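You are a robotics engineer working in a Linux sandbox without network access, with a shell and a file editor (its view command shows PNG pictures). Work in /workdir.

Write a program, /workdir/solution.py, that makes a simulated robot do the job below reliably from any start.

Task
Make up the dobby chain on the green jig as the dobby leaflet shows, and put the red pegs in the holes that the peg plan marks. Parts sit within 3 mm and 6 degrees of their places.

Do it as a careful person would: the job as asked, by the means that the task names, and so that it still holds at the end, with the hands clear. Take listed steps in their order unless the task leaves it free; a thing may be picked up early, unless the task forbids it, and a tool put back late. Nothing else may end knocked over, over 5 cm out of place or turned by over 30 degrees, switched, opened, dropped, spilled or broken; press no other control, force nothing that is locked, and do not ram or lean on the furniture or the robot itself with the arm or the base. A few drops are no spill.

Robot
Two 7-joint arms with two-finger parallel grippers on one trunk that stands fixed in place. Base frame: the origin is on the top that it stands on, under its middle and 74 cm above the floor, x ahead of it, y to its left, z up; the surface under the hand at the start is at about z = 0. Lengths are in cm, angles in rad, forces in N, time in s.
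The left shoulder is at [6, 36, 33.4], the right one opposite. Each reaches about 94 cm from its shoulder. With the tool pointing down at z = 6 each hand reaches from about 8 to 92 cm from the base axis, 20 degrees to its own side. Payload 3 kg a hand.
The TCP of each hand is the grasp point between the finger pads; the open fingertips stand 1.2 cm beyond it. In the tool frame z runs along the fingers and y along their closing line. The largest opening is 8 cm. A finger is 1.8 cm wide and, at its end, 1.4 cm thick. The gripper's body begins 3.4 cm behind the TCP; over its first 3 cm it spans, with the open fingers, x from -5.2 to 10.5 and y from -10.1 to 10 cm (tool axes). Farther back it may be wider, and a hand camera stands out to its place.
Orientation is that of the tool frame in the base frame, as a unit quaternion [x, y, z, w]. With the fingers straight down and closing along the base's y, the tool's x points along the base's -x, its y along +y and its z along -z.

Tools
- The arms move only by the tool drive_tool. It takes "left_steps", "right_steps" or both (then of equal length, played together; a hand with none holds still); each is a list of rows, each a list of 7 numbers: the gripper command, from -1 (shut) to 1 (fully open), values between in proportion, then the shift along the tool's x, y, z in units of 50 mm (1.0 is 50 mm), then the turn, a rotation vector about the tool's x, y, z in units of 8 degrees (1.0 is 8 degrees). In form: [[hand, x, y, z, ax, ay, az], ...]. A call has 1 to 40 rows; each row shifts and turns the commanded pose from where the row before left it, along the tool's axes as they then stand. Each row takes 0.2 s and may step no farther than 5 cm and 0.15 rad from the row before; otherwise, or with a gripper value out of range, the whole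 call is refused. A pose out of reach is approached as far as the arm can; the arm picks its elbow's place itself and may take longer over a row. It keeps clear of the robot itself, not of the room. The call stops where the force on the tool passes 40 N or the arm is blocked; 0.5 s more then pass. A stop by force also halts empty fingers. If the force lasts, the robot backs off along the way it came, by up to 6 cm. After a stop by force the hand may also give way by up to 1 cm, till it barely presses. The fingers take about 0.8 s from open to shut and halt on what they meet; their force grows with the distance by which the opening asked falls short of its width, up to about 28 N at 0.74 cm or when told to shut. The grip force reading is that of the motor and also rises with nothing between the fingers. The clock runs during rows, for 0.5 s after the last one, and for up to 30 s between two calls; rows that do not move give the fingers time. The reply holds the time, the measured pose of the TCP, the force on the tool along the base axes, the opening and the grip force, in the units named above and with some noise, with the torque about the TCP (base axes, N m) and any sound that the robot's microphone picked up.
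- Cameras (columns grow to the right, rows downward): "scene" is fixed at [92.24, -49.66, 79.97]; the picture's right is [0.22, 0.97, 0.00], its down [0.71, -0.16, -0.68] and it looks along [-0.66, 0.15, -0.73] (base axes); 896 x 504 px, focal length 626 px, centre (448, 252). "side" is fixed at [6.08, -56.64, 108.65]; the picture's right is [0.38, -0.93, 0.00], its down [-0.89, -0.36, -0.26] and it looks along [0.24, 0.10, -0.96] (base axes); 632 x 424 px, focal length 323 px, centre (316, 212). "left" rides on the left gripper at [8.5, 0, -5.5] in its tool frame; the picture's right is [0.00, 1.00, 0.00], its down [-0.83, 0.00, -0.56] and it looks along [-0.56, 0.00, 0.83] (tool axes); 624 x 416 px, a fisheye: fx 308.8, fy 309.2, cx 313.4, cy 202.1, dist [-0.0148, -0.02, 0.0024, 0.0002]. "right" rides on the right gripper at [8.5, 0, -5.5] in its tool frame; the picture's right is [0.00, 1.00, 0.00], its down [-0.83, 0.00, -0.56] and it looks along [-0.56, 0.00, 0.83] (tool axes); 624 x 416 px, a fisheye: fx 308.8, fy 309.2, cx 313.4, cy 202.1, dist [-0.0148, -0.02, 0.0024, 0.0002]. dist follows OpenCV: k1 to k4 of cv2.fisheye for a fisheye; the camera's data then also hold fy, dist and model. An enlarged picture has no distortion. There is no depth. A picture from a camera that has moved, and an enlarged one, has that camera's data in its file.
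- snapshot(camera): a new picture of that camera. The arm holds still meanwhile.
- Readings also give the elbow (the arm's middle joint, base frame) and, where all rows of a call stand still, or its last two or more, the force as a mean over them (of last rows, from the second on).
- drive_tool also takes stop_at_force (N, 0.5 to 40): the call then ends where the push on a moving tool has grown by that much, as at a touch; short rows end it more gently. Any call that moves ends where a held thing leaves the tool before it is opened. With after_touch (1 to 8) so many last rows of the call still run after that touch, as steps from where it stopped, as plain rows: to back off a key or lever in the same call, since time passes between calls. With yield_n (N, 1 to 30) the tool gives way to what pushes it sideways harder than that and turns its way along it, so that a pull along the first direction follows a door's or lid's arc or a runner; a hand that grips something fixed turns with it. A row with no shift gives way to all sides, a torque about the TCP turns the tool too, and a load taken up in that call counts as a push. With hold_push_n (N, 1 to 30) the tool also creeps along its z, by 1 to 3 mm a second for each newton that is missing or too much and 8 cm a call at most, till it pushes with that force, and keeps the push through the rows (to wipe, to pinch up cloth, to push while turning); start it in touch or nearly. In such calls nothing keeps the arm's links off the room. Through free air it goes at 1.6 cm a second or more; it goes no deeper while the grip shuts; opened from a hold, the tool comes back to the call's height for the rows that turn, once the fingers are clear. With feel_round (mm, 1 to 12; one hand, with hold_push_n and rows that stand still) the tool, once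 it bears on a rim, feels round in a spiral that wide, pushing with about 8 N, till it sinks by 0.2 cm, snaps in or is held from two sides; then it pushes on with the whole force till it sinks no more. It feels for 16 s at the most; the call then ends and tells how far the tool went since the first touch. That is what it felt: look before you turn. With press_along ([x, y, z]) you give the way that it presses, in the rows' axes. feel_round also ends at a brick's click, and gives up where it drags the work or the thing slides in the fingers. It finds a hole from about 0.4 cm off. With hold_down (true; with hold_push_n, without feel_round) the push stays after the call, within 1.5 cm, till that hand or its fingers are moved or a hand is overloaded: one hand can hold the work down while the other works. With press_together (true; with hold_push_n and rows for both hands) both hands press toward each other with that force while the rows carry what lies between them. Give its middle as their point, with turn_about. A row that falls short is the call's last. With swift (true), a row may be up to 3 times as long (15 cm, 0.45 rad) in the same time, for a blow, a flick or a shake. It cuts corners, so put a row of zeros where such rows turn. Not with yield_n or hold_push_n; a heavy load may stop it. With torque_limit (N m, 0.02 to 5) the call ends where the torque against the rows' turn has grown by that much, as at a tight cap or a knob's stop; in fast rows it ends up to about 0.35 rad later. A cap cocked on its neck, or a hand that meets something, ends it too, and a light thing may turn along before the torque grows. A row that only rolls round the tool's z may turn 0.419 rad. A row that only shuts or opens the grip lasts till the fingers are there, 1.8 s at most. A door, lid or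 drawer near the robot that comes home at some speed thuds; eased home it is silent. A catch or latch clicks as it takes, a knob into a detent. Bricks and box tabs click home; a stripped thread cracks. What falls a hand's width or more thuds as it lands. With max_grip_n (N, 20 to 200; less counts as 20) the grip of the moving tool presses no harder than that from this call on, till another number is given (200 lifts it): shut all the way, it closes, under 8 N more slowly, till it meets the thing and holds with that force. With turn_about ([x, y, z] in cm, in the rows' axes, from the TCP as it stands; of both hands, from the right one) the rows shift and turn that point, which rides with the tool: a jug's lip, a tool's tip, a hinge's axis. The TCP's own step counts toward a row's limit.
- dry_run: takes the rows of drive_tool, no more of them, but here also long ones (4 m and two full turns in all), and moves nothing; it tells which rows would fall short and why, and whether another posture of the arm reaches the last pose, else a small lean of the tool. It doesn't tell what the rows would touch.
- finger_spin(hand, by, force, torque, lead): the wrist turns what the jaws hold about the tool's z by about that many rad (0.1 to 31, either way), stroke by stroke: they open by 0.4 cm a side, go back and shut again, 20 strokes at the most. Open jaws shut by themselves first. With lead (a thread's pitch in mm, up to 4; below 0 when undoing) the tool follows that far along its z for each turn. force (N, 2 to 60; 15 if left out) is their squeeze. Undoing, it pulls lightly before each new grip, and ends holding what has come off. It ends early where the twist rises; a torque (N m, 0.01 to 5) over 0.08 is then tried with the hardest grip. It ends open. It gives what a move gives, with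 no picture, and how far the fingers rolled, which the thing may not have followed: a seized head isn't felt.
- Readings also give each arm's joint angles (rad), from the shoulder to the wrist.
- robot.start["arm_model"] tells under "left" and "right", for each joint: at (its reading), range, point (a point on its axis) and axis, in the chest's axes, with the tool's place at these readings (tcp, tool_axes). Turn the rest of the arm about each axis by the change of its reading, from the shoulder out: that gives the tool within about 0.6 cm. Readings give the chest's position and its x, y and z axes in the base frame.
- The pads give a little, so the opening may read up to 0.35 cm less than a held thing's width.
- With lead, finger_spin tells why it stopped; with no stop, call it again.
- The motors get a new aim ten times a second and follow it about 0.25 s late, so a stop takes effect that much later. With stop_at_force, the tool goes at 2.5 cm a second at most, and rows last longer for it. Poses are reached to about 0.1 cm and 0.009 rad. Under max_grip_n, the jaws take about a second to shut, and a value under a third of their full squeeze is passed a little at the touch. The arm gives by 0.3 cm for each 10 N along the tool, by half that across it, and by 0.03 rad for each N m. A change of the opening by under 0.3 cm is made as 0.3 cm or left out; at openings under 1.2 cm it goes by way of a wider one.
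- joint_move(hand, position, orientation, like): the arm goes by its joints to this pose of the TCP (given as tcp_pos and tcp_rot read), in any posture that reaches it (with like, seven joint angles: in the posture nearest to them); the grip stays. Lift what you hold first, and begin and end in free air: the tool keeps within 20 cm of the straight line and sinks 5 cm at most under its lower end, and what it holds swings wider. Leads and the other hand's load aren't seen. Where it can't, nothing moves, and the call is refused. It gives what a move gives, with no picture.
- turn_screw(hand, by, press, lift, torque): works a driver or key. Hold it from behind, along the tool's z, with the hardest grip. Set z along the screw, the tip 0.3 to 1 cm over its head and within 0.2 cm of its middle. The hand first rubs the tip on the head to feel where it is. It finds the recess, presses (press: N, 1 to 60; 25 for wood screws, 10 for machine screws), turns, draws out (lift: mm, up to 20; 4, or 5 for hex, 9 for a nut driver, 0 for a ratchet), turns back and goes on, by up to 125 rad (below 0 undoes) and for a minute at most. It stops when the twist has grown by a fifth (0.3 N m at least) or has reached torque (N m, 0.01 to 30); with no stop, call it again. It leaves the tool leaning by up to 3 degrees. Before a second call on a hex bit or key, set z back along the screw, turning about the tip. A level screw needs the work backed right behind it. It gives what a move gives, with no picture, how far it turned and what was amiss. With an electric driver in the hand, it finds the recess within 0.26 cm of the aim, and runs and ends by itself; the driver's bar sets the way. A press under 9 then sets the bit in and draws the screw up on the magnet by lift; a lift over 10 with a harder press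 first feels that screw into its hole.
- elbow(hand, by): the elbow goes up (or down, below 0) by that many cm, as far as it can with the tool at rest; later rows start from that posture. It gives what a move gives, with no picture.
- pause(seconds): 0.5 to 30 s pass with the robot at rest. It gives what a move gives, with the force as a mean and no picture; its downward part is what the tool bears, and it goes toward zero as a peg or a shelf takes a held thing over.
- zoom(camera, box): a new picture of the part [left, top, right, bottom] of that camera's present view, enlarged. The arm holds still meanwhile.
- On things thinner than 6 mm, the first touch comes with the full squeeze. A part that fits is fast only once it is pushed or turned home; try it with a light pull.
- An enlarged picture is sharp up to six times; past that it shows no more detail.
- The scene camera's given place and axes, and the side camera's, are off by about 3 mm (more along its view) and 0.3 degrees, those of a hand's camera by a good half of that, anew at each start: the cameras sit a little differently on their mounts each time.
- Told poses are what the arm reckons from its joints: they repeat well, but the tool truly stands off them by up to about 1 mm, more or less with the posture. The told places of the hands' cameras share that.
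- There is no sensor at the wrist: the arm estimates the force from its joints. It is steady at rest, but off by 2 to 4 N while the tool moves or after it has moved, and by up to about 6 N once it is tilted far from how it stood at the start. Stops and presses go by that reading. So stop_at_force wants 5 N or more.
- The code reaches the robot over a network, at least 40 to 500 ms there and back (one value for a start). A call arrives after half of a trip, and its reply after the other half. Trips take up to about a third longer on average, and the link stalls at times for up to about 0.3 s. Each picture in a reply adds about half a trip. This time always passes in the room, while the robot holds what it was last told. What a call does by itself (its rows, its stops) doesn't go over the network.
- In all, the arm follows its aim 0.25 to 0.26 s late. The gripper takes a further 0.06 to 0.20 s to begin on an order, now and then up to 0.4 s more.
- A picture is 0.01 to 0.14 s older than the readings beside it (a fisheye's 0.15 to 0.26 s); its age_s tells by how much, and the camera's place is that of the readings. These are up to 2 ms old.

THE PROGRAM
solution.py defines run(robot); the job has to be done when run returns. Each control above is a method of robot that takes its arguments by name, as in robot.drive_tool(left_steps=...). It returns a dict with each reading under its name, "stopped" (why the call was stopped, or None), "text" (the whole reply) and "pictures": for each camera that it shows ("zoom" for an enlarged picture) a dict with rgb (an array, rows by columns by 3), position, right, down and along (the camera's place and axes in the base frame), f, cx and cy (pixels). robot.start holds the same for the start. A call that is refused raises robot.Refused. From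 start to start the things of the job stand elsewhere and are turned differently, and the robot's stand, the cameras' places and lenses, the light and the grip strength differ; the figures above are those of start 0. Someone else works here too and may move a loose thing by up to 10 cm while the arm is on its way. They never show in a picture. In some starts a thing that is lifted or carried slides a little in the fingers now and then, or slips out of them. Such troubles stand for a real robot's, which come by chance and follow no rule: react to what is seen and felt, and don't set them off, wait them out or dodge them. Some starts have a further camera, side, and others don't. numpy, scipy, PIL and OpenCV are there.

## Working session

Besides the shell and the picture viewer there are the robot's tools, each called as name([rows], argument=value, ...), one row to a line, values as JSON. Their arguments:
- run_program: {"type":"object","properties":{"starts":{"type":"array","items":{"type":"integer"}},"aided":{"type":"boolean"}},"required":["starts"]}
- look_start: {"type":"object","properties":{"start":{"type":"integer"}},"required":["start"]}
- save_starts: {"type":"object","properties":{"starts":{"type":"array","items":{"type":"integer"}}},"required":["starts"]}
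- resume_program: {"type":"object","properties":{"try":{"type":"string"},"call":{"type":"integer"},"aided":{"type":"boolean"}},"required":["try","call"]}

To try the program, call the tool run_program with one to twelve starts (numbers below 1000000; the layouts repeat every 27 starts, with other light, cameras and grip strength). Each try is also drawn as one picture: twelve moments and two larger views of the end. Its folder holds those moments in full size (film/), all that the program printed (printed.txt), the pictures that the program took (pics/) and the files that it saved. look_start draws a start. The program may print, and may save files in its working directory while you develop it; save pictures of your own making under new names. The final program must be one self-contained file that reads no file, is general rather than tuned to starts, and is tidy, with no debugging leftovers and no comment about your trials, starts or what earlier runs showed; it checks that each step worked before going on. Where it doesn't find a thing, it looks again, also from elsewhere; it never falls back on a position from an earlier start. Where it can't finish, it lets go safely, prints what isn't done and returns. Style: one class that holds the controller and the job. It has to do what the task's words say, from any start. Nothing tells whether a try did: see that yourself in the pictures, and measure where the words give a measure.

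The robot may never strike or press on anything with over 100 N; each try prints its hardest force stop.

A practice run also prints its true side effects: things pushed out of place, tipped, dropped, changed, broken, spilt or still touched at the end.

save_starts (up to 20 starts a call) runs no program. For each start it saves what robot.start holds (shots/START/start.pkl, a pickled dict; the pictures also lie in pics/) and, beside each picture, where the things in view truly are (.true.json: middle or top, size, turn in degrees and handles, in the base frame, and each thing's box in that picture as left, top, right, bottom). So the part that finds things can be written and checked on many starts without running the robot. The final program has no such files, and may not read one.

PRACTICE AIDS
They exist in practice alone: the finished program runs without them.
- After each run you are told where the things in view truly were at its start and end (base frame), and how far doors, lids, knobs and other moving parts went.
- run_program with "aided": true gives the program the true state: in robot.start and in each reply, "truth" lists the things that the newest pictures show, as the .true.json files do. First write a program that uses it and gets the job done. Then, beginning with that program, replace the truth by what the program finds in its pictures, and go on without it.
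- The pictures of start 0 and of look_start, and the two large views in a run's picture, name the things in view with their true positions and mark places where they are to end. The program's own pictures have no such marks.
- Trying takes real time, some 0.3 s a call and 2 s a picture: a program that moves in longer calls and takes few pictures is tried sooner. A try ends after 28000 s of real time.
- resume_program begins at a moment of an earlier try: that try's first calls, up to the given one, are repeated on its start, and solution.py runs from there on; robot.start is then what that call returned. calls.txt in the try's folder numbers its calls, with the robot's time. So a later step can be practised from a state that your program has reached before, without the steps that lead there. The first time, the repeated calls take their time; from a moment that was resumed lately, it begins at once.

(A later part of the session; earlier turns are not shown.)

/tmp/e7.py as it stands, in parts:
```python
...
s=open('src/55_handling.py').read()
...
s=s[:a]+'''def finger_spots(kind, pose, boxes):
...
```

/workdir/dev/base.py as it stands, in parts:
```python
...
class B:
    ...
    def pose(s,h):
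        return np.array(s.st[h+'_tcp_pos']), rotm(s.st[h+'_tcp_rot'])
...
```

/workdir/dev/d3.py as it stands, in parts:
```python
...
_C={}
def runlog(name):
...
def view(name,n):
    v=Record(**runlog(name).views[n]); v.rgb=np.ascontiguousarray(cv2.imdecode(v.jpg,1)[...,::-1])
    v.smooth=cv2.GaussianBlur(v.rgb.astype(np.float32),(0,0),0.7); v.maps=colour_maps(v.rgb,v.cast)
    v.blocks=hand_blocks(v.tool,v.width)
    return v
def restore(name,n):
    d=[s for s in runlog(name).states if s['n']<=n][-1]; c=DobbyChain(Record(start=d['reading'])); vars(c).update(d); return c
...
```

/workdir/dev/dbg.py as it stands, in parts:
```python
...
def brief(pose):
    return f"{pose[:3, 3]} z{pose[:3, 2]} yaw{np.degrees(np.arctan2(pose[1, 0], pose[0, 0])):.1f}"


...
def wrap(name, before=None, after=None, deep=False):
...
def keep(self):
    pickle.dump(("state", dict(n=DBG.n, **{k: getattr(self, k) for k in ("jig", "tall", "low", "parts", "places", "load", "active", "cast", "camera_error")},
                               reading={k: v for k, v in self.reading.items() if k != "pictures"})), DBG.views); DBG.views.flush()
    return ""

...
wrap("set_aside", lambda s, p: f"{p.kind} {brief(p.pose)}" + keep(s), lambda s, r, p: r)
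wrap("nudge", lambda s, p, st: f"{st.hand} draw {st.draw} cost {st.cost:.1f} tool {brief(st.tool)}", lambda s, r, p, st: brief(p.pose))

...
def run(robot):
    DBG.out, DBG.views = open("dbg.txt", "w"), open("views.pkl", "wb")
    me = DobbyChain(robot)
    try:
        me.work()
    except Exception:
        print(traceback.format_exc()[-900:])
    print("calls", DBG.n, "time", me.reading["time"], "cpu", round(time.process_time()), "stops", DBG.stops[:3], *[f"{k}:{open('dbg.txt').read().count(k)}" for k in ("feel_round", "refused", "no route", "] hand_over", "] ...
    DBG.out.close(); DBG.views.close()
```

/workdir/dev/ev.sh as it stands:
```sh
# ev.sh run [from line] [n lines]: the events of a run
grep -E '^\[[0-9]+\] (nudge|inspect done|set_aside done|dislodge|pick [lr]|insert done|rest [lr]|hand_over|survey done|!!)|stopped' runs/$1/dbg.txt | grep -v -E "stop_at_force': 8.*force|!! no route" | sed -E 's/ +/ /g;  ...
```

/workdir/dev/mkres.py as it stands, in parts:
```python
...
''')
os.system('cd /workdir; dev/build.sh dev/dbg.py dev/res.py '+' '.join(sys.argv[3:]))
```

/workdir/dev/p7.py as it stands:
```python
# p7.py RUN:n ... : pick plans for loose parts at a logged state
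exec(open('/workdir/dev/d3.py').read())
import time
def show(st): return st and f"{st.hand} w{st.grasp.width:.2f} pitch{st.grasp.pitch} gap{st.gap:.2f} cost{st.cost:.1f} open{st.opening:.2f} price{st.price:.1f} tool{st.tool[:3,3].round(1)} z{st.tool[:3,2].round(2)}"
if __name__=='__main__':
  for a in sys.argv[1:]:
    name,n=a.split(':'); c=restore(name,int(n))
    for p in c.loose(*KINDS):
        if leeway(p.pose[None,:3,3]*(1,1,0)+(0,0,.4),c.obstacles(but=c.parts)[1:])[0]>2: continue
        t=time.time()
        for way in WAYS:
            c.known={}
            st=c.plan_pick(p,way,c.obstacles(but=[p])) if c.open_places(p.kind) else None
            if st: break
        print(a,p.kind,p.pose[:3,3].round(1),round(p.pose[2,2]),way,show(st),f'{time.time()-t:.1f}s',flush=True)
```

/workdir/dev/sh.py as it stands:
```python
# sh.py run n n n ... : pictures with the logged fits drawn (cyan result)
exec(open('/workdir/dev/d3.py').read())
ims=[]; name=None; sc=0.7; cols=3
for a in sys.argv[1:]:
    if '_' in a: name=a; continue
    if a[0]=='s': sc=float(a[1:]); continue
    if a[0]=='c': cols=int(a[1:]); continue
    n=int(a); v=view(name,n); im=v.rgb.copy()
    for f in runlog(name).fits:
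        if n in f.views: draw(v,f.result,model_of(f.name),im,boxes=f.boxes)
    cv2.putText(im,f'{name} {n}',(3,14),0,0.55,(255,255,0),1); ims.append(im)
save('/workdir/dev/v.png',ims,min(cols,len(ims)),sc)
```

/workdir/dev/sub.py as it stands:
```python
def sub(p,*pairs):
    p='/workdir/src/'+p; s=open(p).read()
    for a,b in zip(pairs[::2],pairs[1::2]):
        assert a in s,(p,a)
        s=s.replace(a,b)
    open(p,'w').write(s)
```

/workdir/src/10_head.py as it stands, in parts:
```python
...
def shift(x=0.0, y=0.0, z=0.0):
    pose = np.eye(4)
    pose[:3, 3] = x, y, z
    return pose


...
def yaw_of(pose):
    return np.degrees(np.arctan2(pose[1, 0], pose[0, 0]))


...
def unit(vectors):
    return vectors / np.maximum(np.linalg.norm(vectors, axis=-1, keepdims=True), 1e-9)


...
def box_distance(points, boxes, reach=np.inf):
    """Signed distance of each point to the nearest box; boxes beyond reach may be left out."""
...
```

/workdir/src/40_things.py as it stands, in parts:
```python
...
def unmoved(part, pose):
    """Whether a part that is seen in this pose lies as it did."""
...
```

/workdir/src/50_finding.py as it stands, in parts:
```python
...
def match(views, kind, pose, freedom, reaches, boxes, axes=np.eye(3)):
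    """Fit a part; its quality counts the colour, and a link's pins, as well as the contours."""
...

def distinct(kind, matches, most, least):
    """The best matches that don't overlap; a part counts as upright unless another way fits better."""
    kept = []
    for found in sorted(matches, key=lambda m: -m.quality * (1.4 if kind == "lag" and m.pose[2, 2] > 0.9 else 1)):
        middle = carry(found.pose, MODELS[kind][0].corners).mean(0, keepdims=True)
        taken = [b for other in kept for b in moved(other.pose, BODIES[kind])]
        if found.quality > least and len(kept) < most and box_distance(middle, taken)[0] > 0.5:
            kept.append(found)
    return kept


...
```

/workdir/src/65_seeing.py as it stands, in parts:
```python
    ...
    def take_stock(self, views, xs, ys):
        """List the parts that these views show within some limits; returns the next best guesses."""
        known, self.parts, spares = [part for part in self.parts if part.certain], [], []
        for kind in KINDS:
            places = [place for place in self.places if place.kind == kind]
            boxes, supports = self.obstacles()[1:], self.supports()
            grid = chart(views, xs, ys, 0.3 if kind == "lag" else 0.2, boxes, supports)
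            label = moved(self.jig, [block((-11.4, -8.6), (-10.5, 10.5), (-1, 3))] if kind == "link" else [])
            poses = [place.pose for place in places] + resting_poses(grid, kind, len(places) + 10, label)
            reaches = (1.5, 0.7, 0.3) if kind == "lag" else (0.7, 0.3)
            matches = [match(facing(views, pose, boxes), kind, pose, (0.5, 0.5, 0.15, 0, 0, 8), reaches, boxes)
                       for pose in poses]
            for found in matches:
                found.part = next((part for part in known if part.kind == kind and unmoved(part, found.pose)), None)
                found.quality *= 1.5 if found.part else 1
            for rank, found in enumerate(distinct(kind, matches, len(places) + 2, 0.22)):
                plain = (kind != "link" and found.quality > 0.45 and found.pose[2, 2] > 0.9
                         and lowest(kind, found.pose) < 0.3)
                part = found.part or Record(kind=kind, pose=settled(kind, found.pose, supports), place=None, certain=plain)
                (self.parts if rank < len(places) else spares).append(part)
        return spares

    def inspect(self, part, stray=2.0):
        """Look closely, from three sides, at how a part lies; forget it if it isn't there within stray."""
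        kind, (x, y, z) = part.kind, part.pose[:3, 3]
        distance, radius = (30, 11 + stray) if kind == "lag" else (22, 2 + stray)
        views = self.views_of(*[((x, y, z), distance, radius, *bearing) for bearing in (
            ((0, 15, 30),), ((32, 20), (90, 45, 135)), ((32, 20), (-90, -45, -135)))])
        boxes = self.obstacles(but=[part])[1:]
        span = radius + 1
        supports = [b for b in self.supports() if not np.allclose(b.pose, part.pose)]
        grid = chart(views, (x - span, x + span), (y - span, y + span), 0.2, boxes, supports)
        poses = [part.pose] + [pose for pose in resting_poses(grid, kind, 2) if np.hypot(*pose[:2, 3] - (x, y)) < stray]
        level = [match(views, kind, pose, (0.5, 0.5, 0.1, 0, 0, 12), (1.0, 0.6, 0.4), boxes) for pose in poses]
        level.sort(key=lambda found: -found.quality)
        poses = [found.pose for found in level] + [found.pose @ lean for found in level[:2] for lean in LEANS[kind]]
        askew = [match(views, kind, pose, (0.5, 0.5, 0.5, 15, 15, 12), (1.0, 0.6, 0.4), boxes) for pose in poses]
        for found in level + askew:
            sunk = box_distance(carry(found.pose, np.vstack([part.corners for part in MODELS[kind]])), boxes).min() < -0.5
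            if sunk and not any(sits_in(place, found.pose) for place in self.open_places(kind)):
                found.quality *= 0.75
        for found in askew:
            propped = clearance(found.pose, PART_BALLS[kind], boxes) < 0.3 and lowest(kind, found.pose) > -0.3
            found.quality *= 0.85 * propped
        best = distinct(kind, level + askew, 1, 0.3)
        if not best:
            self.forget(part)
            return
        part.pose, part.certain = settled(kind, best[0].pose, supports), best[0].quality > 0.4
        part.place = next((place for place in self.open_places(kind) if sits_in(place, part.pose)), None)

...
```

```bash
cd /workdir && cat > dev/i2.py <<'EOF'
# replay inspections of runs with the present source; print those that differ
exec(open('/workdir/dev/d3.py').read())
import re,copy
np.set_printoptions(precision=2,suppress=True,linewidth=200)
tot=0; T=0
for name in sys.argv[1:]:
    L=runlog(name); begin=None
    for line in open(f'/workdir/runs/{name}/dbg.txt'):
        m=re.match(r'\[(\d+)\] inspect (lag|link|peg) \[([^\]]*)\] z\[([^\]]*)\] yaw(\S+)',line)
        if m: begin=m; continue
        m=re.match(r'\[(\d+)\] inspect done \S+ \[([^\]]*)\] z\[([^\]]*)\] yaw(\S+) (\S+)(.*)',line)
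        if not m: continue
        a,b=int(begin[1]),int(m[1]); kind=begin[2]
        def mk(p,z,yaw):
            z=unit(np.array(z.split(),float)); x=np.array([np.cos(np.radians(float(yaw))),np.sin(np.radians(float(yaw))),0]); 
            if abs(x@z)>.9: x=np.array([0,0,-1.])
            x=unit(x-(x@z)*z); P=shift(*map(float,p.split())); P[:3,:3]=np.c_[x,np.cross(z,x),z]; return P
        p0,p1=mk(*begin.groups()[2:5]),mk(*m.groups()[1:4])
        later=[s for s in L.states if s['n']>=b]
        if not later: continue
        c=restore(name,later[0]['n']); c.parts=[p for p in c.parts if not(p.kind==kind and np.linalg.norm((p.pose-p1)[:3,3])<1)]
        part=Record(kind=kind,pose=p0,place=None,certain=False); c.parts.append(part)
        c.views_of=lambda *aims:[view(name,n) for n in L.views if a<n<=b]
        t=time.time(); c.inspect(part,3.0); T+=time.time()-t; tot+=1
        gone=not any(p is part for p in c.parts); was='GONE' in m[6]
        if gone!=was or (not gone and (not unmoved(Record(kind=kind,pose=p1,place=None),part.pose) or part.pose[:3,2]@p1[:3,2]<.97 or part.certain!=(m[5]=='sure'))):
            print(name,b,kind,'old',p1[:3,3],p1[:3,2],m[5],m[6][:60],'\n      new',part.pose[:3,3],part.pose[:3,2],part.certain,'GONE'*gone,flush=True)
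print(tot,T)
EOF
export OMP_NUM_THREADS=1; (python3 dev/i2.py $(ls runs | grep 028_ | head -6) > dev/o1.txt 2>&1 &  python3 dev/i2.py $(ls runs | grep 028_ | tail -6) > dev/o2.txt 2>&1; wait); cat dev/o1.txt dev/o2.txt
```

```text
028_start27 626 link old [ 28.86 -42.98   3.73] [-0.04 -0.3   0.95] sure   | err [ 0.06  0.82 -0.27] tyaw -96.0 ttilt 52 
      new [ 28.78 -43.68   3.95] [0.08 0.79 0.61] True 
028_start30 481 link old [48.86  4.69  0.76] [-0.99 -0.   -0.15] sure    
      new [48.1   4.51  1.1 ] [0. 0. 1.] True 
86 157.65730738639832
68 143.55686902999878
```

```bash
cd /workdir && grep -n -E '^\[(47[0-9]|48[0-9])\] inspect' runs/028_start30/dbg.txt | cut -c1-170; python3 - <<'EOF'
exec(open('/workdir/dev/d3.py').read())
L=runlog('028_start30')
ns=[n for n in L.views if 472<n<=481]; print(ns)
for n in ns: print([ (t['centre'],t.get('tilt'),t.get('yaw')) for t in L.views[n]['truth'] if t['name']=='brass link'])
EOF
python3 dev/sh.py 028_start30 475 478 481 s0.6 c3
```

```text
501:[471] inspect link [48.15  6.64  1.1 ] z[0. 0. 1.] yaw89.8
506:[481] inspect done 1.4s [48.86  4.69  0.76] z[-0.99 -0.   -0.15] yaw-90.0 sure  
[474, 478, 481]
[([32.9, 2.4, 3.4], 0, -91.0), ([9.9, -14.2, 1.1], 180, -165.0), ([30.7, -31.8, 1.1], 0, -173.0), ([28.5, 2.4, 3.4], 0, -89.0), ([32.8, 21.6, 3.4], 0, 89.0), ([24.1, 21.6, 3.4], 0, -91.0)]
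[([32.9, 2.4, 3.4], 0, -91.0), ([9.9, -14.2, 1.1], 180, -165.0), ([30.7, -31.8, 1.1], 0, -173.0), ([28.5, 2.4, 3.4], 0, -89.0), ([32.8, 21.6, 3.4], 0, 89.0), ([24.1, 21.6, 3.4], 0, -91.0)]
[([32.9, 2.4, 3.4], 0, -91.0), ([9.9, -14.2, 1.1], 180, -165.0), ([30.7, -31.8, 1.1], 0, -173.0), ([28.5, 2.4, 3.4], 0, -89.0), ([32.8, 21.6, 3.4], 0, 89.0), ([24.1, 21.6, 3.4], 0, -91.0)]Traceback (most recent call last):
  File "/workdir/dev/sh.py", line 8, in <module>
    n=int(a); v=view(name,n); im=v.rgb.copy()
                ~~~~^^^^^^^^
  File "<string>", line 16, in view
KeyError: 475
```

View /workdir/dev/v.png

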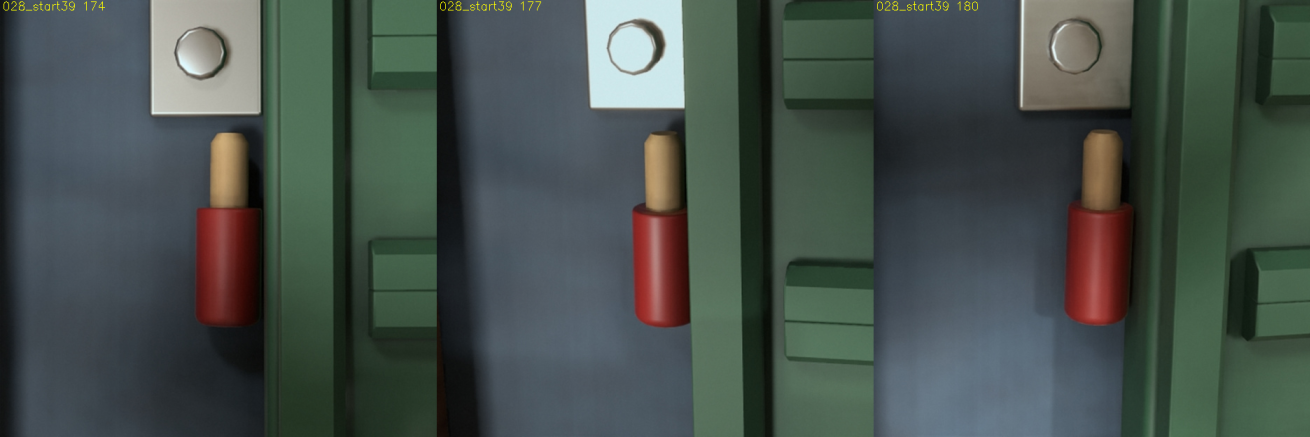

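```bash
cd /workdir && python3 dev/sh.py 028_start30 474 478 481 s0.55 c3; sed -n 495,530p runs/028_start30/dbg.txt | grep -v -E '^ +(peg|lag)' | cut -c1-150 | head -24
```

```text
[461]     joint left 0  [56.56 22.3  37.21] w 7.99 F [ 0.2  0.5 -1.8] t 664.2 
[462]     joint left 0  [ -0.09 -10.77  22.91] w 7.99 F [1.4 0.6 0.4] t 667.1 
[465]     joint left 0  [13.46 -1.43 22.27] w 7.99 F [1.8 1.6 1.4] t 670.8 
[466]     joint left 0  [ 5.66  5.09 21.85] w 7.99 F [0.7 0.  1. ] t 672.1 
[469]     joint left 0  [ 6.93 -6.03 23.67] w 7.99 F [-0.7  0.5  0.9] t 674.7 
[471] blind_spot_views done 12.0s 6
[471] inspect link [48.15  6.64  1.1 ] z[0. 0. 1.] yaw89.8
[472]     joint left 0  [46.24 10.07 13.77] w 7.99 F [ 1.4 -0.4  2.2] t 708.3 
[475]     joint left 0  [51.31  6.48 30.77] w 7.99 F [-0.5  1.7 -0.5] t 711.4 
[476]     joint left 0  [47.03 11.67 13.28] w 7.99 F [3.4 0.  1.4] t 713.6 
[479]     joint left 0  [45.02  7.44 13.98] w 7.99 F [ 2.7 -0.7 -1.2] t 717.5 
[481] inspect done 1.4s [48.86  4.69  0.76] z[-0.99 -0.   -0.15] yaw-90.0 sure  
[481] survey done 48.3s 
      link [32.83 21.65  3.4 ] z[0. 0. 1.] yaw0.1 SEATED
      link [ 30.81 -31.74   1.1 ] z[0. 0. 1.] yaw97.4 
      link [24.03 21.64  3.4 ] z[0. 0. 1.] yaw0.1 SEATED
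      link [28.46  2.45  3.4 ] z[0. 0. 1.] yaw0.1 SEATED
      link [32.86  2.45  3.4 ] z[0. 0. 1.] yaw0.1 SEATED
      link [48.86  4.69  0.76] z[-0.99 -0.   -0.15] yaw-90.0 
[481] next_pick link
[481] next_pick done 0.2s [ 30.81 -31.74   1.1 ] z[0. 0. 1.] yaw97.4 left w1.15 pitch15 gap1.00 tool [ 30.8  -31.66   2.87] z[ 0.03 -0.26 -0.97] yaw97
[481] pick left w1.15 pitch15 gap1.00 tool [ 30.8  -31.66   2.87] z[ 0.03 -0.26 -0.97] yaw97.4
```

View /workdir/dev/v.png

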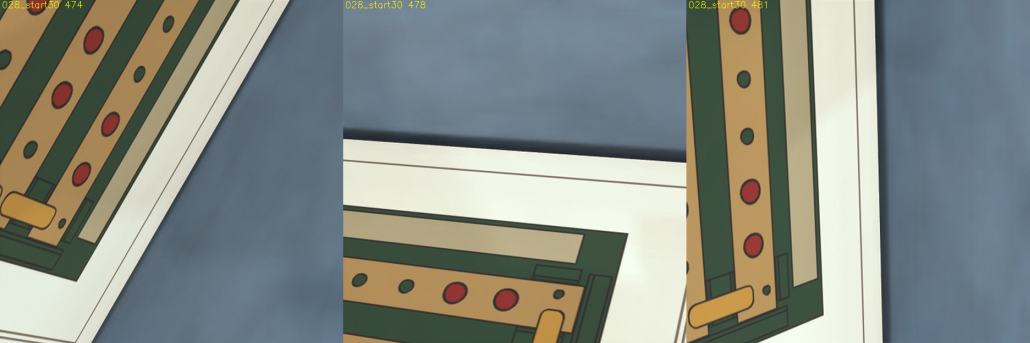

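```bash
cd /workdir && python3 - <<'EOF'
exec(open('/workdir/dev/d3.py').read())
np.set_printoptions(precision=2,suppress=True,linewidth=200)
for name in sorted(os.listdir('runs')):
    if not name.startswith('028'): continue
    L=runlog(name); seen=[]
    for s in L.states:
        if len(s['tall'])<6: continue
        k=tuple(np.r_[s['tall'][1].pose[:2,3],yaw_of(s['tall'][1].pose),s['tall'][3].pose[:2,3],yaw_of(s['tall'][3].pose)].round(1))
        if not seen or np.abs(np.subtract(k,seen[0][1])).max()>1.0 and k!=seen[-1][1]: seen.append((s['n'],k))
    print(name,[(n,np.array(k)) for n,k in seen])
    del _C[name]
EOF
```

```text
028_start27 [(142, array([ 62.2, -27. ,  -0.1,  58.3, -61.2,   3.7]))]
028_start28 [(178, array([ 59.7,  21. ,  -0.8,  63.9, -19.9,  -5.7]))]
028_start29 [(163, array([ 62.2,  14. ,   0.2,  60.2, -18.6,   4.5]))]
028_start30 [(168, array([ 57.2,  17.9,   0.2,  50.2, -15. ,  -5.1]))]
028_start31 [(182, array([ 62.1, -27.1,  -0.1,  60.5, -64.6, -17.9]))]
028_start32 [(126, array([ 62.6,  17.9,  -0.1,  62.1, -17.6,  -2.9]))]
028_start34 [(177, array([ 61.7,  15.7,  -0.6,  63.1, -19.4, -24.8]))]
028_start35 [(154, array([ 62.4,  13. ,  -0. ,  61.2, -20. ,   6.3]))]
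028_start36 [(120, array([ 61.7, -26.5,   0.8,  62.8, -59.7,  -5.1]))]
028_start37 [(150, array([ 61.3,  16.5,  -1.1,  63.2, -16.1,  -4.6]))]
028_start39 [(189, array([ 59.7,  10.7,  -2.4,  62.3, -23.7,  -1.8]))]
028_start49 [(159, array([ 62.6,  14.6,   0.2,  57.9, -21.8,  -3.6]))]
```

```bash
cd /workdir && python3 - <<'EOF'
exec(open('dev/sub.py').read())
sub('50_finding.py','''def distinct(kind, matches, most, least):
    """The best matches that don't overlap; a part counts as upright unless another way fits better."""
''','''def distinct(kind, matches, most, least, cards):
    """The best matches that don't overlap and aren't drawings on the cards.

    A lag counts as upright unless another way fits much better.
    """
''','''        if found.quality > least and len(kept) < most and box_distance(middle, taken)[0] > 0.5:
''','''        free = box_distance(middle, taken)[0] > 0.5 and box_distance(middle * (1, 1, 0), cards)[0] > 0.2
        if found.quality > least and len(kept) < most and free:
''')
sub('65_seeing.py','len(places) + 2, 0.22))','len(places) + 2, 0.22, self.tall))','level + askew, 1, 0.3)','level + askew, 1, 0.3, self.tall)')
s=open('dev/dbg.py').read()
s=s.replace('''wrap("nudge", lambda s, p, st: f"{st.hand} draw''','''wrap("rake", lambda s, p: f"{p.kind} {brief(p.pose)}" + keep(s), lambda s, r, p: r)
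wrap("push", lambda s, p, st: f"{st.hand} draw''').replace('"] nudge done"','"] push done"')
open('dev/dbg.py','w').write(s)
s=open('dev/ev.sh').read().replace('(nudge|','(push|rake done|'); open('dev/ev.sh','w').write(s)
EOF
python3 dev/i2.py 028_start30 | tail -4; python3 dev/p7.py 028_start39:200 028_start35:160 028_start27:150 028_start30:170;  dev/build.sh dev/dbg.py
```

```text
028_start30 481 link old [48.86  4.69  0.76] [-0.99 -0.   -0.15] sure    
      new [48.15  6.64  1.1 ] [0. 0. 1.] False GONE
10 20.1718430519104
028_start39:200 link [  5.  -23.    1.1] 1 rest None 1.0s
028_start39:200 link [ 10.5 -23.9   1.1] 1 seat left w4.00 pitch44 gap1.00 cost1.8 open4.46 price12.3 tool[ 10.8 -23.5   3. ] z[-0.51 -0.53 -0.68] 0.3s
028_start39:200 link [ 16.8 -29.2   1.1] 1 seat left w1.15 pitch-15 gap1.00 cost4.4 open2.03 price8.2 tool[ 18.2 -29.2   2.9] z[-0.29 -0.22 -0.93] 0.5s
028_start39:200 peg [33.  16.1  2.1] 1 seat right w1.20 pitch0 gap1.00 cost0.0 open1.50 price0.8 tool[33.  16.1  3.6] z[ 0.  0. -1.] 0.7s
028_start39:200 peg [ 36.9 -10.9   0.6] 0 rest None 5.4s
028_start35:160 link [ 12.1 -23.5   1.1] 1 seat left w1.15 pitch-15 gap1.00 cost0.1 open1.45 price3.5 tool[ 11.8 -22.4   2.9] z[ 0.06 -0.25 -0.97] 0.1s
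028_start35:160 link [ 43.1 -21.7   1.1] 1 seat left w4.00 pitch0 gap0.40 cost0.7 open4.30 price6.5 tool[ 43.1 -21.2   2.7] z[ 0.  0. -1.] 3.0s
028_start35:160 peg [26.  -5.8  1.8] 1 seat left w1.20 pitch30 gap0.60 cost0.3 open1.50 price2.5 tool[26.  -6.   3.6] z[ 0.    0.5  -0.87] 0.3s
028_start35:160 peg [ 15.  -28.5   1.8] 1 seat left w1.20 pitch54 gap1.00 cost1.5 open1.52 price8.8 tool[ 15.2 -28.2   3.5] z[-0.63 -0.54 -0.56] 1.0s
028_start27:150 peg [ 43.8 -45.3   1.8] 1 seat right w1.20 pitch0 gap0.60 cost0.1 open1.50 price1.2 tool[ 43.8 -45.3   3.3] z[ 0.  0. -1.] 0.5s
028_start27:150 peg [ 43.7 -36.    1.8] 1 seat right w1.20 pitch0 gap1.00 cost0.0 open1.50 price1.3 tool[ 43.7 -36.    3.3] z[ 0.  0. -1.] 1.0s
028_start27:150 peg [ 18.5 -32.4   0.6] 0 pass left w0.70 pitch-20 gap0.80 cost0.1 open1.00 price8.7 tool[ 20.2 -32.2   1.6] z[-0.34 -0.02 -0.94] 0.3s
028_start27:150 peg [ 43.7 -28.5   1.8] 1 seat right w1.20 pitch0 gap1.00 cost0.0 open1.50 price1.1 tool[ 43.7 -28.5   3.3] z[ 0.  0. -1.] 0.7s
028_start30:170 peg [16.4 11.   1.8] 1 seat right w1.20 pitch0 gap1.00 cost0.0 open1.50 price0.8 tool[16.4 11.   3.3] z[ 0.  0. -1.] 0.7s
028_start30:170 peg [ 34.3 -15.6   0.6] 0 rest None 2.0s
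```

run_program(starts=[57,62,66,24,25,26], aided=true)

```text
start 57: the program ran to its end; ended at 1720 s after 979 calls; force stops 0; side effects: none; picture: runs/029_start57/film.png
truly, at the start (base frame, cm): dobby lag middle [27.5, 29.4, 0.9], turned 167.0 degrees; dobby lag middle [31.2, 36.4, 0.9], turned 1.0 degrees; dobby lag middle [32.5, 41.4, 0.9], turned -3.0 degrees; dobby lag middle [26.3, 48.4, 0.9], turned 0.0 degrees; brass link middle [24.0, -34.8, 1.1], turned -106.0 degrees; brass link middle [13.0, -13.3, 1.1], turned 16.0 degrees; brass link middle [30.7, -31.8, 1.1], turned -173.0 degrees; brass link middle [40.1, 0.5, 1.1], turned -83.0 degrees; brass link middle [42.6, -31.3, 1.1], turned 48.0 degrees; brass link middle [45.1, 4.3, 1.1], turned 176.0 degrees; dobby peg middle [34.2, -15.6, 0.6], turned -78.0 degrees; dobby peg middle [43.2, 20.7, 1.8], turned -147.0 degrees; dobby peg middle [32.6, -3.9, 1.8], turned 19.0 degrees; dobby peg middle [10.3, -20.4, 1.8], turned -2.0 degrees; dobby peg middle [40.9, 15.1, 0.6], turned 85.0 degrees; dobby peg middle [16.3, 11.1, 1.8], turned -14.0 degrees
truly, at the end (base frame, cm): dobby lag middle [35.1, 12.0, 2.7], turned -90.0 degrees; dobby lag middle [21.9, 12.0, 2.7], turned -90.0 degrees; dobby lag middle [30.7, 12.0, 2.7], turned -90.0 degrees; dobby lag middle [26.3, 12.0, 2.7], turned -90.0 degrees; brass link middle [32.9, 2.5, 3.4], turned -91.0 degrees; brass link middle [32.9, 21.6, 3.4], turned 89.0 degrees; brass link middle [28.5, 21.6, 3.4], turned 91.0 degrees; brass link middle [28.5, 2.4, 3.4], turned -88.0 degrees; brass link middle [24.1, 21.6, 3.4], turned 90.0 degrees; brass link middle [24.0, 2.4, 3.4], turned 90.0 degrees; dobby peg middle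 [26.3, 13.3, 4.0], turned -29.0 degrees; dobby peg middle [30.7, 5.1, 4.0], turned 153.0 degrees; dobby peg middle [30.7, 13.5, 4.0], turned 20.0 degrees; dobby peg middle [35.0, 19.0, 4.0], turned 58.0 degrees; dobby peg middle [26.3, 16.1, 4.0], turned -151.0 degrees; dobby peg middle [21.8, 7.7, 4.0], turned -13.0 degrees
Setback: a lag slipped out of the left hand.
The chain is made up and pegged.
calls 979 time 1720.0 cpu 308 stops [(251, 'stopped in row 3 (left hand): the held thing left ')] feel_round:1 refused:0 no route:0 ] hand_over:2 ] push done:3 ] survey done:3

start 62: the program ran to its end; ended at 4179 s after 2217 calls; force stops 0; side effects: none; picture: runs/029_start62/film.png
truly, at the start (base frame, cm): dobby lag middle [35.8, 25.1, 0.9], turned 1.0 degrees; dobby lag middle [35.3, 32.1, 0.9], turned 1.0 degrees; dobby lag middle [36.2, 36.9, 0.9], turned -1.0 degrees; dobby lag middle [36.9, 45.7, 0.9], turned 5.0 degrees; brass link middle [40.1, -36.7, 1.1], turned -55.0 degrees; brass link middle [16.7, 6.0, 1.1], turned -168.0 degrees; brass link middle [43.0, -21.6, 1.1], turned 85.0 degrees; brass link middle [13.0, -10.4, 1.1], turned 24.0 degrees; brass link middle [12.0, -23.4, 1.1], turned -166.0 degrees; brass link middle [33.5, -37.3, 1.1], turned 98.0 degrees; dobby peg middle [18.8, 14.8, 0.6], turned -92.0 degrees; dobby peg middle [17.0, -18.4, 1.8], turned 57.0 degrees; dobby peg middle [45.0, -1.1, 0.6], turned 83.0 degrees; dobby peg middle [46.1, 7.2, 1.8], turned 137.0 degrees; dobby peg middle [50.0, 1.7, 1.8], turned 5.0 degrees; dobby peg middle [14.9, -28.5, 1.8], turned -140.0 degrees
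truly, at the end (base frame, cm): dobby lag middle [35.7, 7.0, 2.7], turned -90.0 degrees; dobby lag middle [40.1, 7.0, 2.7], turned -90.0 degrees; dobby lag middle [31.3, 7.0, 2.7], turned -90.0 degrees; dobby lag middle [26.9, 7.0, 2.7], turned -90.0 degrees; brass link middle [37.8, 16.6, 3.4], turned 90.0 degrees; brass link middle [33.5, -2.5, 3.4], turned 89.0 degrees; brass link middle [29.0, 16.6, 3.4], turned 91.0 degrees; brass link middle [33.5, 16.6, 3.4], turned -90.0 degrees; brass link middle [37.8, -2.6, 3.4], turned -89.0 degrees; brass link middle [29.1, -2.6, 3.4], turned 91.0 degrees; dobby peg middle [26.9, 11.2, 4.0], turned 145.0 degrees; dobby peg middle [40.0, 5.7, 4.0], turned 87.0 degrees; dobby peg middle [35.6, 8.3, 4.0], turned 76.0 degrees; dobby peg middle [35.7, 0.0, 4.0], turned 63.0 degrees; dobby peg middle [40.0, 14.1, 4.0], turned -10.0 degrees; dobby peg middle [35.6, 5.6, 4.0], turned 136.0 degrees
Setback: a link slipped out of the left hand.
Setback: a link slipped out of the left hand.
Setback: a link slipped out of the right hand.
Setback: the right arm was stopped on its way.
Setback: the right arm was stopped on its way.
Setback: a link slipped out of the left hand.
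Setback: a peg slipped out of the right hand.
Setback: a peg would not go into its place.
Setback: the left hand was stopped on its way.
Setback: the right hand was stopped on its way.
Setback: the left hand was stopped on its way.
Setback: the right hand was stopped on its way.
Setback: the left hand was stopped on its way.
Setback: the right hand was stopped on its way.
Setback: the left hand was stopped on its way.
Setback: the right hand was stopped on its way.
Not done, still to be placed: 1 peg(s)
calls 2217 time 4178.6 cpu 1299 stops [(297, 'stopped in row 4 (left hand): the held thing left '), (527, 'stopped in row 4 (left hand): the held thing left '), (609, 'stopped in row 3 (right hand): the held thing left')] feel_round:5 refused:1 no route:0 ] hand_over:5 ] push done:1 ] survey done:16

start 66: the program ran to its end; ended at 2511 s after 1279 calls; force stops 0; side effects: none; picture: runs/029_start66/film.png
truly, at the start (base frame, cm): dobby lag middle [32.3, 20.9, 0.9], turned -3.0 degrees; dobby lag middle [33.5, 26.6, 0.9], turned 2.0 degrees; dobby lag middle [34.0, 32.2, 0.9], turned 5.0 degrees; dobby lag middle [35.2, 39.5, 0.9], turned -3.0 degrees; brass link middle [5.0, -23.0, 1.1], turned -73.0 degrees; brass link middle [49.9, -33.9, 1.1], turned 8.0 degrees; brass link middle [16.8, -29.3, 1.1], turned -90.0 degrees; brass link middle [32.6, -42.0, 1.1], turned 163.0 degrees; brass link middle [8.2, -11.1, 1.1], turned 163.0 degrees; brass link middle [10.5, -23.9, 1.1], turned -139.0 degrees; dobby peg middle [48.6, -23.6, 1.8], turned 135.0 degrees; dobby peg middle [36.8, -10.9, 0.6], turned 89.0 degrees; dobby peg middle [18.2, -12.8, 1.8], turned -158.0 degrees; dobby peg middle [26.8, -12.5, 0.6], turned -2.0 degrees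; dobby peg middle [44.3, -5.0, 1.8], turned 44.0 degrees; dobby peg middle [45.0, -1.4, 1.8], turned 109.0 degrees
truly, at the end (base frame, cm): dobby lag middle [26.9, 1.9, 2.7], turned 90.0 degrees; dobby lag middle [40.1, 2.0, 2.7], turned 90.0 degrees; dobby lag middle [35.7, 2.0, 2.7], turned 90.0 degrees; dobby lag middle [31.3, 2.0, 2.7], turned -90.0 degrees; brass link middle [29.1, -7.7, 3.4], turned -90.0 degrees; brass link middle [37.9, 11.6, 3.4], turned 92.0 degrees; brass link middle [33.5, -7.6, 3.4], turned 90.0 degrees; brass link middle [37.9, -7.6, 3.4], turned -89.0 degrees; brass link middle [33.5, 11.5, 3.4], turned -90.0 degrees; brass link middle [29.1, 11.5, 3.4], turned 90.0 degrees; dobby peg middle [26.8, 6.1, 4.0], turned -180.0 degrees; dobby peg middle [36.8, -10.9, 0.6], turned 89.0 degrees; dobby peg middle [31.2, 6.2, 4.0], turned -129.0 degrees; dobby peg middle [35.7, 0.5, 4.0], turned 75.0 degrees; dobby peg middle [35.7, 3.3, 4.0], turned -1.0 degrees; dobby peg middle [26.8, -2.2, 4.0], turned 93.0 degrees
Setback: no way was found to take hold of a peg.
Setback: no way was found to take hold of a peg.
Setback: no way was found to take hold of a peg.
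Setback: no way was found to take hold of a peg.
Setback: no way was found to take hold of a peg.
Setback: no way was found to take hold of a peg.
Setback: no way was found to take hold of a peg.
Setback: no way was found to take hold of a peg.
Not done, still to be placed: 1 peg(s)
calls 1279 time 2510.8 cpu 861 stops [] feel_round:7 refused:2 no route:0 ] hand_over:3 ] push done:3 ] survey done:8

start 24: the program ran to its end; ended at 1505 s after 907 calls; force stops 0; side effects: none; picture: runs/029_start24/film.png
truly, at the start (base frame, cm): dobby lag middle [20.6, 24.6, 0.9], turned -170.0 degrees; dobby lag middle [32.8, 31.6, 0.9], turned -5.0 degrees; dobby lag middle [31.7, 38.1, 0.9], turned 0.0 degrees; dobby lag middle [29.4, 43.8, 0.9], turned -6.0 degrees; brass link middle [47.7, -2.6, 1.1], turned -87.0 degrees; brass link middle [25.5, -38.1, 1.1], turned -177.0 degrees; brass link middle [16.4, -3.9, 1.1], turned 107.0 degrees; brass link middle [17.0, -12.3, 1.1], turned 32.0 degrees; brass link middle [37.6, -42.4, 1.1], turned 44.0 degrees; brass link middle [17.2, -20.4, 1.1], turned -154.0 degrees; dobby peg middle [21.1, 9.1, 1.8], turned -52.0 degrees; dobby peg middle [18.4, 16.2, 0.6], turned 95.0 degrees; dobby peg middle [32.6, -35.2, 1.8], turned 144.0 degrees; dobby peg middle [19.1, 12.9, 1.8], turned 105.0 degrees; dobby peg middle [47.0, 12.9, 1.8], turned 30.0 degrees; dobby peg middle [43.9, 4.4, 1.8], turned 47.0 degrees
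truly, at the end (base frame, cm): dobby lag middle [31.3, 7.0, 2.7], turned 90.0 degrees; dobby lag middle [35.7, 7.0, 2.7], turned -90.0 degrees; dobby lag middle [40.1, 7.0, 2.7], turned 90.0 degrees; dobby lag middle [26.9, 7.0, 2.7], turned -90.0 degrees; brass link middle [37.8, 16.5, 3.4], turned -90.0 degrees; brass link middle [29.1, -2.7, 3.4], turned -90.0 degrees; brass link middle [37.8, -2.6, 3.4], turned 91.0 degrees; brass link middle [33.4, 16.6, 3.4], turned 90.0 degrees; brass link middle [33.4, -2.7, 3.4], turned 90.0 degrees; brass link middle [29.1, 16.6, 3.4], turned 91.0 degrees; dobby peg middle [40.0, 14.0, 4.0], turned -22.0 degrees; dobby peg middle [26.9, 13.9, 4.0], turned -34.0 degrees; dobby peg middle [40.0, 5.6, 4.0], turned 175.0 degrees; dobby peg middle [35.7, -0.1, 4.0], turned 105.0 degrees; dobby peg middle [26.9, 2.8, 4.0], turned 0.0 degrees; dobby peg middle [31.2, 8.4, 4.0], turned 17.0 degrees
Setback: a lag slipped out of the left hand.
Setback: a lag slipped out of the right hand.
The chain is made up and pegged.
calls 907 time 1504.8 cpu 308 stops [(190, 'stopped in row 3 (left hand): the held thing left '), (291, 'stopped in row 3 (right hand): the held thing left')] feel_round:2 refused:0 no route:0 ] hand_over:0 ] push done:0 ] survey done:4

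start 25: the program ran to its end; ended at 3130 s after 1473 calls; force stops 0; side effects: none; picture: runs/029_start25/film.png
truly, at the start (base frame, cm): dobby lag middle [32.8, 24.3, 0.9], turned -1.0 degrees; dobby lag middle [27.4, 29.7, 0.9], turned 1.0 degrees; dobby lag middle [35.6, 36.9, 0.9], turned 4.0 degrees; dobby lag middle [39.4, 44.7, 0.9], turned -9.0 degrees; brass link middle [19.2, 4.3, 1.1], turned 60.0 degrees; brass link middle [9.5, -0.9, 1.1], turned -146.0 degrees; brass link middle [17.9, -27.1, 1.1], turned -149.0 degrees; brass link middle [51.5, -31.0, 1.1], turned -79.0 degrees; brass link middle [42.2, -20.5, 0.6], turned -115.0 degrees; brass link middle [21.1, -36.5, 1.1], turned -58.0 degrees; dobby peg middle [36.5, -36.9, 1.8], turned -142.0 degrees; dobby peg middle [11.4, 3.6, 1.8], turned 170.0 degrees; dobby peg middle [44.8, 2.7, 1.8], turned -171.0 degrees; dobby peg middle [15.8, -5.1, 1.8], turned -22.0 degrees; dobby peg middle [14.7, 11.5, 1.8], turned -171.0 degrees; dobby peg middle [10.0, -7.8, 1.8], turned -115.0 degrees
truly, at the end (base frame, cm): dobby lag middle [40.1, 7.0, 2.7], turned -90.0 degrees; dobby lag middle [31.3, 7.0, 2.7], turned -90.0 degrees; dobby lag middle [26.9, 7.0, 2.7], turned -90.0 degrees; dobby lag middle [35.7, 7.0, 2.7], turned -90.0 degrees; brass link middle [33.5, 16.7, 3.4], turned 90.0 degrees; brass link middle [37.9, 16.7, 3.4], turned -89.0 degrees; brass link middle [29.0, -2.5, 3.4], turned -90.0 degrees; brass link middle [33.5, -2.6, 3.4], turned -91.0 degrees; brass link middle [29.1, 16.7, 3.4], turned -90.0 degrees; brass link middle [37.8, -2.5, 3.4], turned 91.0 degrees; dobby peg middle [35.6, 0.0, 4.0], turned -92.0 degrees; dobby peg middle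 [31.3, 11.2, 4.0], turned -10.0 degrees; dobby peg middle [31.2, 8.5, 4.0], turned -171.0 degrees; dobby peg middle [35.6, 8.5, 4.0], turned -7.0 degrees; dobby peg middle [26.9, 14.1, 4.0], turned 59.0 degrees; dobby peg middle [35.6, 5.6, 4.0], turned -55.0 degrees
Setback: the peg plan was not found.
Setback: a lag is no longer where it was seen.
Setback: a lag is no longer where it was seen.
Setback: no loose lag is to be seen.
Setback: a lag is no longer where it was seen.
Setback: a lag is no longer where it was seen.
Setback: a lag is no longer where it was seen.
Setback: the right arm was stopped on its way.
Setback: the left hand was stopped on its way.
The chain is made up and pegged.
calls 1473 time 3130.2 cpu 646 stops [(1207, 'stopped (right hand): the held thing left the tool')] feel_round:3 refused:0 no route:0 ] hand_over:1 ] push done:0 ] survey done:10

start 26: the program ran to its end; ended at 1390 s after 815 calls; force stops 0; side effects: none; picture: runs/029_start26/film.png
truly, at the start (base frame, cm): dobby lag middle [31.3, 25.0, 0.9], turned 3.0 degrees; dobby lag middle [36.0, 31.7, 0.9], turned 5.0 degrees; dobby lag middle [33.1, 38.3, 0.9], turned 0.0 degrees; dobby lag middle [35.4, 44.4, 0.9], turned -4.0 degrees; brass link middle [39.9, -7.7, 1.1], turned -57.0 degrees; brass link middle [45.3, -24.2, 1.1], turned -99.0 degrees; brass link middle [15.7, -11.5, 1.1], turned -150.0 degrees; brass link middle [47.5, -31.1, 1.1], turned 92.0 degrees; brass link middle [21.2, -33.8, 1.1], turned -172.0 degrees; brass link middle [55.6, -36.8, 1.1], turned 44.0 degrees; dobby peg middle [10.6, 2.7, 1.8], turned -179.0 degrees; dobby peg middle [42.7, -33.6, 1.8], turned 135.0 degrees; dobby peg middle [46.1, 12.1, 0.6],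 turned 86.0 degrees; dobby peg middle [50.0, -20.6, 1.8], turned 59.0 degrees; dobby peg middle [13.9, -3.1, 1.8], turned -11.0 degrees; dobby peg middle [21.5, -7.0, 1.8], turned -110.0 degrees
truly, at the end (base frame, cm): dobby lag middle [31.3, 7.0, 2.7], turned 90.0 degrees; dobby lag middle [35.7, 7.0, 2.7], turned 90.0 degrees; dobby lag middle [26.9, 7.0, 2.7], turned 90.0 degrees; dobby lag middle [40.1, 7.0, 2.7], turned -90.0 degrees; brass link middle [33.5, -2.6, 3.4], turned -89.0 degrees; brass link middle [33.4, 16.6, 3.4], turned -90.0 degrees; brass link middle [37.9, 16.6, 3.4], turned -89.0 degrees; brass link middle [37.9, -2.6, 3.4], turned 90.0 degrees; brass link middle [29.0, -2.6, 3.4], turned -89.0 degrees; brass link middle [29.0, 16.6, 3.4], turned 89.0 degrees; dobby peg middle [35.7, 0.0, 4.0], turned 149.0 degrees; dobby peg middle [31.2, 11.2, 4.0], turned -165.0 degrees; dobby peg middle [26.9, 14.0, 4.0], turned 26.0 degrees; dobby peg middle [35.7, 8.3, 4.0], turned 105.0 degrees; dobby peg middle [40.1, 5.7, 4.0], turned 108.0 degrees; dobby peg middle [40.0, 14.1, 4.0], turned -65.0 degrees
The chain is made up and pegged.
calls 815 time 1389.5 cpu 201 stops [] feel_round:6 refused:0 no route:0 ] hand_over:2 ] push done:0 ] survey done:2
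```

```bash
cd /workdir; dev/ev.sh 029_start66 1 400 170 | grep -E 'push|rake|dislodge|set_aside|!!' | head -24; echo; dev/ev.sh 029_start57 1 400 170 | grep -E 'push|rake|dislodge|set_aside|!!' | head -24
```

```text
[202] dislodge link [5.03 -22.97 1.1] z[0. 0. 1.] yaw16.6
[202] set_aside done False
[202] push left draw [-3.76 1.37 0.] cost -3.5 tool [12.76 -22.48 1.63] z[0.04 -0.24 -0.97] yaw100.0
[223] push done [3.31 -20.21 1.1] z[0. -0. -1.] yaw17.4
[223] set_aside done False
[223] push left draw [3.06 2.57 0.] cost -4.4 tool [5.49 -20.7 1.62] z[0.08 -0.23 -0.97] yaw110.0
[244] push done [4.42 -18.2 1.1] z[0. -0. -1.] yaw8.1
[244] set_aside done False
[244] push left draw [4. 0. 0.] cost -1.7 tool [6.03 -19.35 1.44] z[0. 0. -1.] yaw90.0
[265] push done [7.86 -17.66 1.1] z[0. -0. -1.] yaw14.7
[284] !! refused joint_move it found no way there; nothing moved [-0.36 0.06 1.11 2.3 1.76 -0.11 0.4] [-0.01 0.34 1.56 2.84 2.28 -0.45 0.53]
[305] set_aside done True
[305] dislodge done True
[305] dislodge peg [36.94 -10.84 0.6] z[1. -0.01 0.] yaw-0.9
[305] set_aside done False
[305] rake done False
[305] dislodge done False
[494] !! refused joint_move it found no way there; nothing moved [-0.04 -0.07 0.64 2.49 1.46 0.06 -0.07] [-1.11 0.23 1.02 2.6 2.69 -0.46 -0.97]
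[911] dislodge peg [36.94 -10.84 0.6] z[1. -0.01 0.] yaw-0.9
[911] set_aside done False
[911] rake done False
[911] dislodge done False
[964] dislodge peg [36.94 -10.84 0.6] z[1. -0.01 0.] yaw-0.9
[964] set_aside done False

[194] dislodge peg [34.27 -15.71 0.6] z[-0.98 -0.21 0.] yaw-167.9
[194] set_aside done False
[194] push left draw [8. 0. 0.] cost 0.2 tool [26.5 -16.43 1.45] z[0. 0. -1.] yaw90.0
[212] push done [41.78 -16.12 0.6] z[-1. 0.02 0.] yaw178.6
[242] set_aside done True
[242] dislodge done True
[254] !! gauge a lag slipped out of the left hand
[254] !! pick a lag slipped out of the left hand
[313] dislodge peg [40.96 15.07 0.6] z[1. -0.08 0.] yaw-4.6
[313] set_aside done False
[313] push left draw [2. -3.46 0.] cost -3.2 tool [39.38 21.77 1.45] z[0. 0. -1.] yaw180.0
[332] push done [41.33 12.11 0.6] z[1. 0.01 0.] yaw0.8
[332] set_aside done False
[332] push left draw [2. 3.46 0.] cost -2.2 tool [41.76 14.35 1.45] z[0. 0. -1.] yaw150.0
[349] push done [42.84 14.69 0.6] z[0.85 -0.52 0.] yaw-31.3
[349] set_aside done False
[349] rake done False
[349] dislodge done False
```

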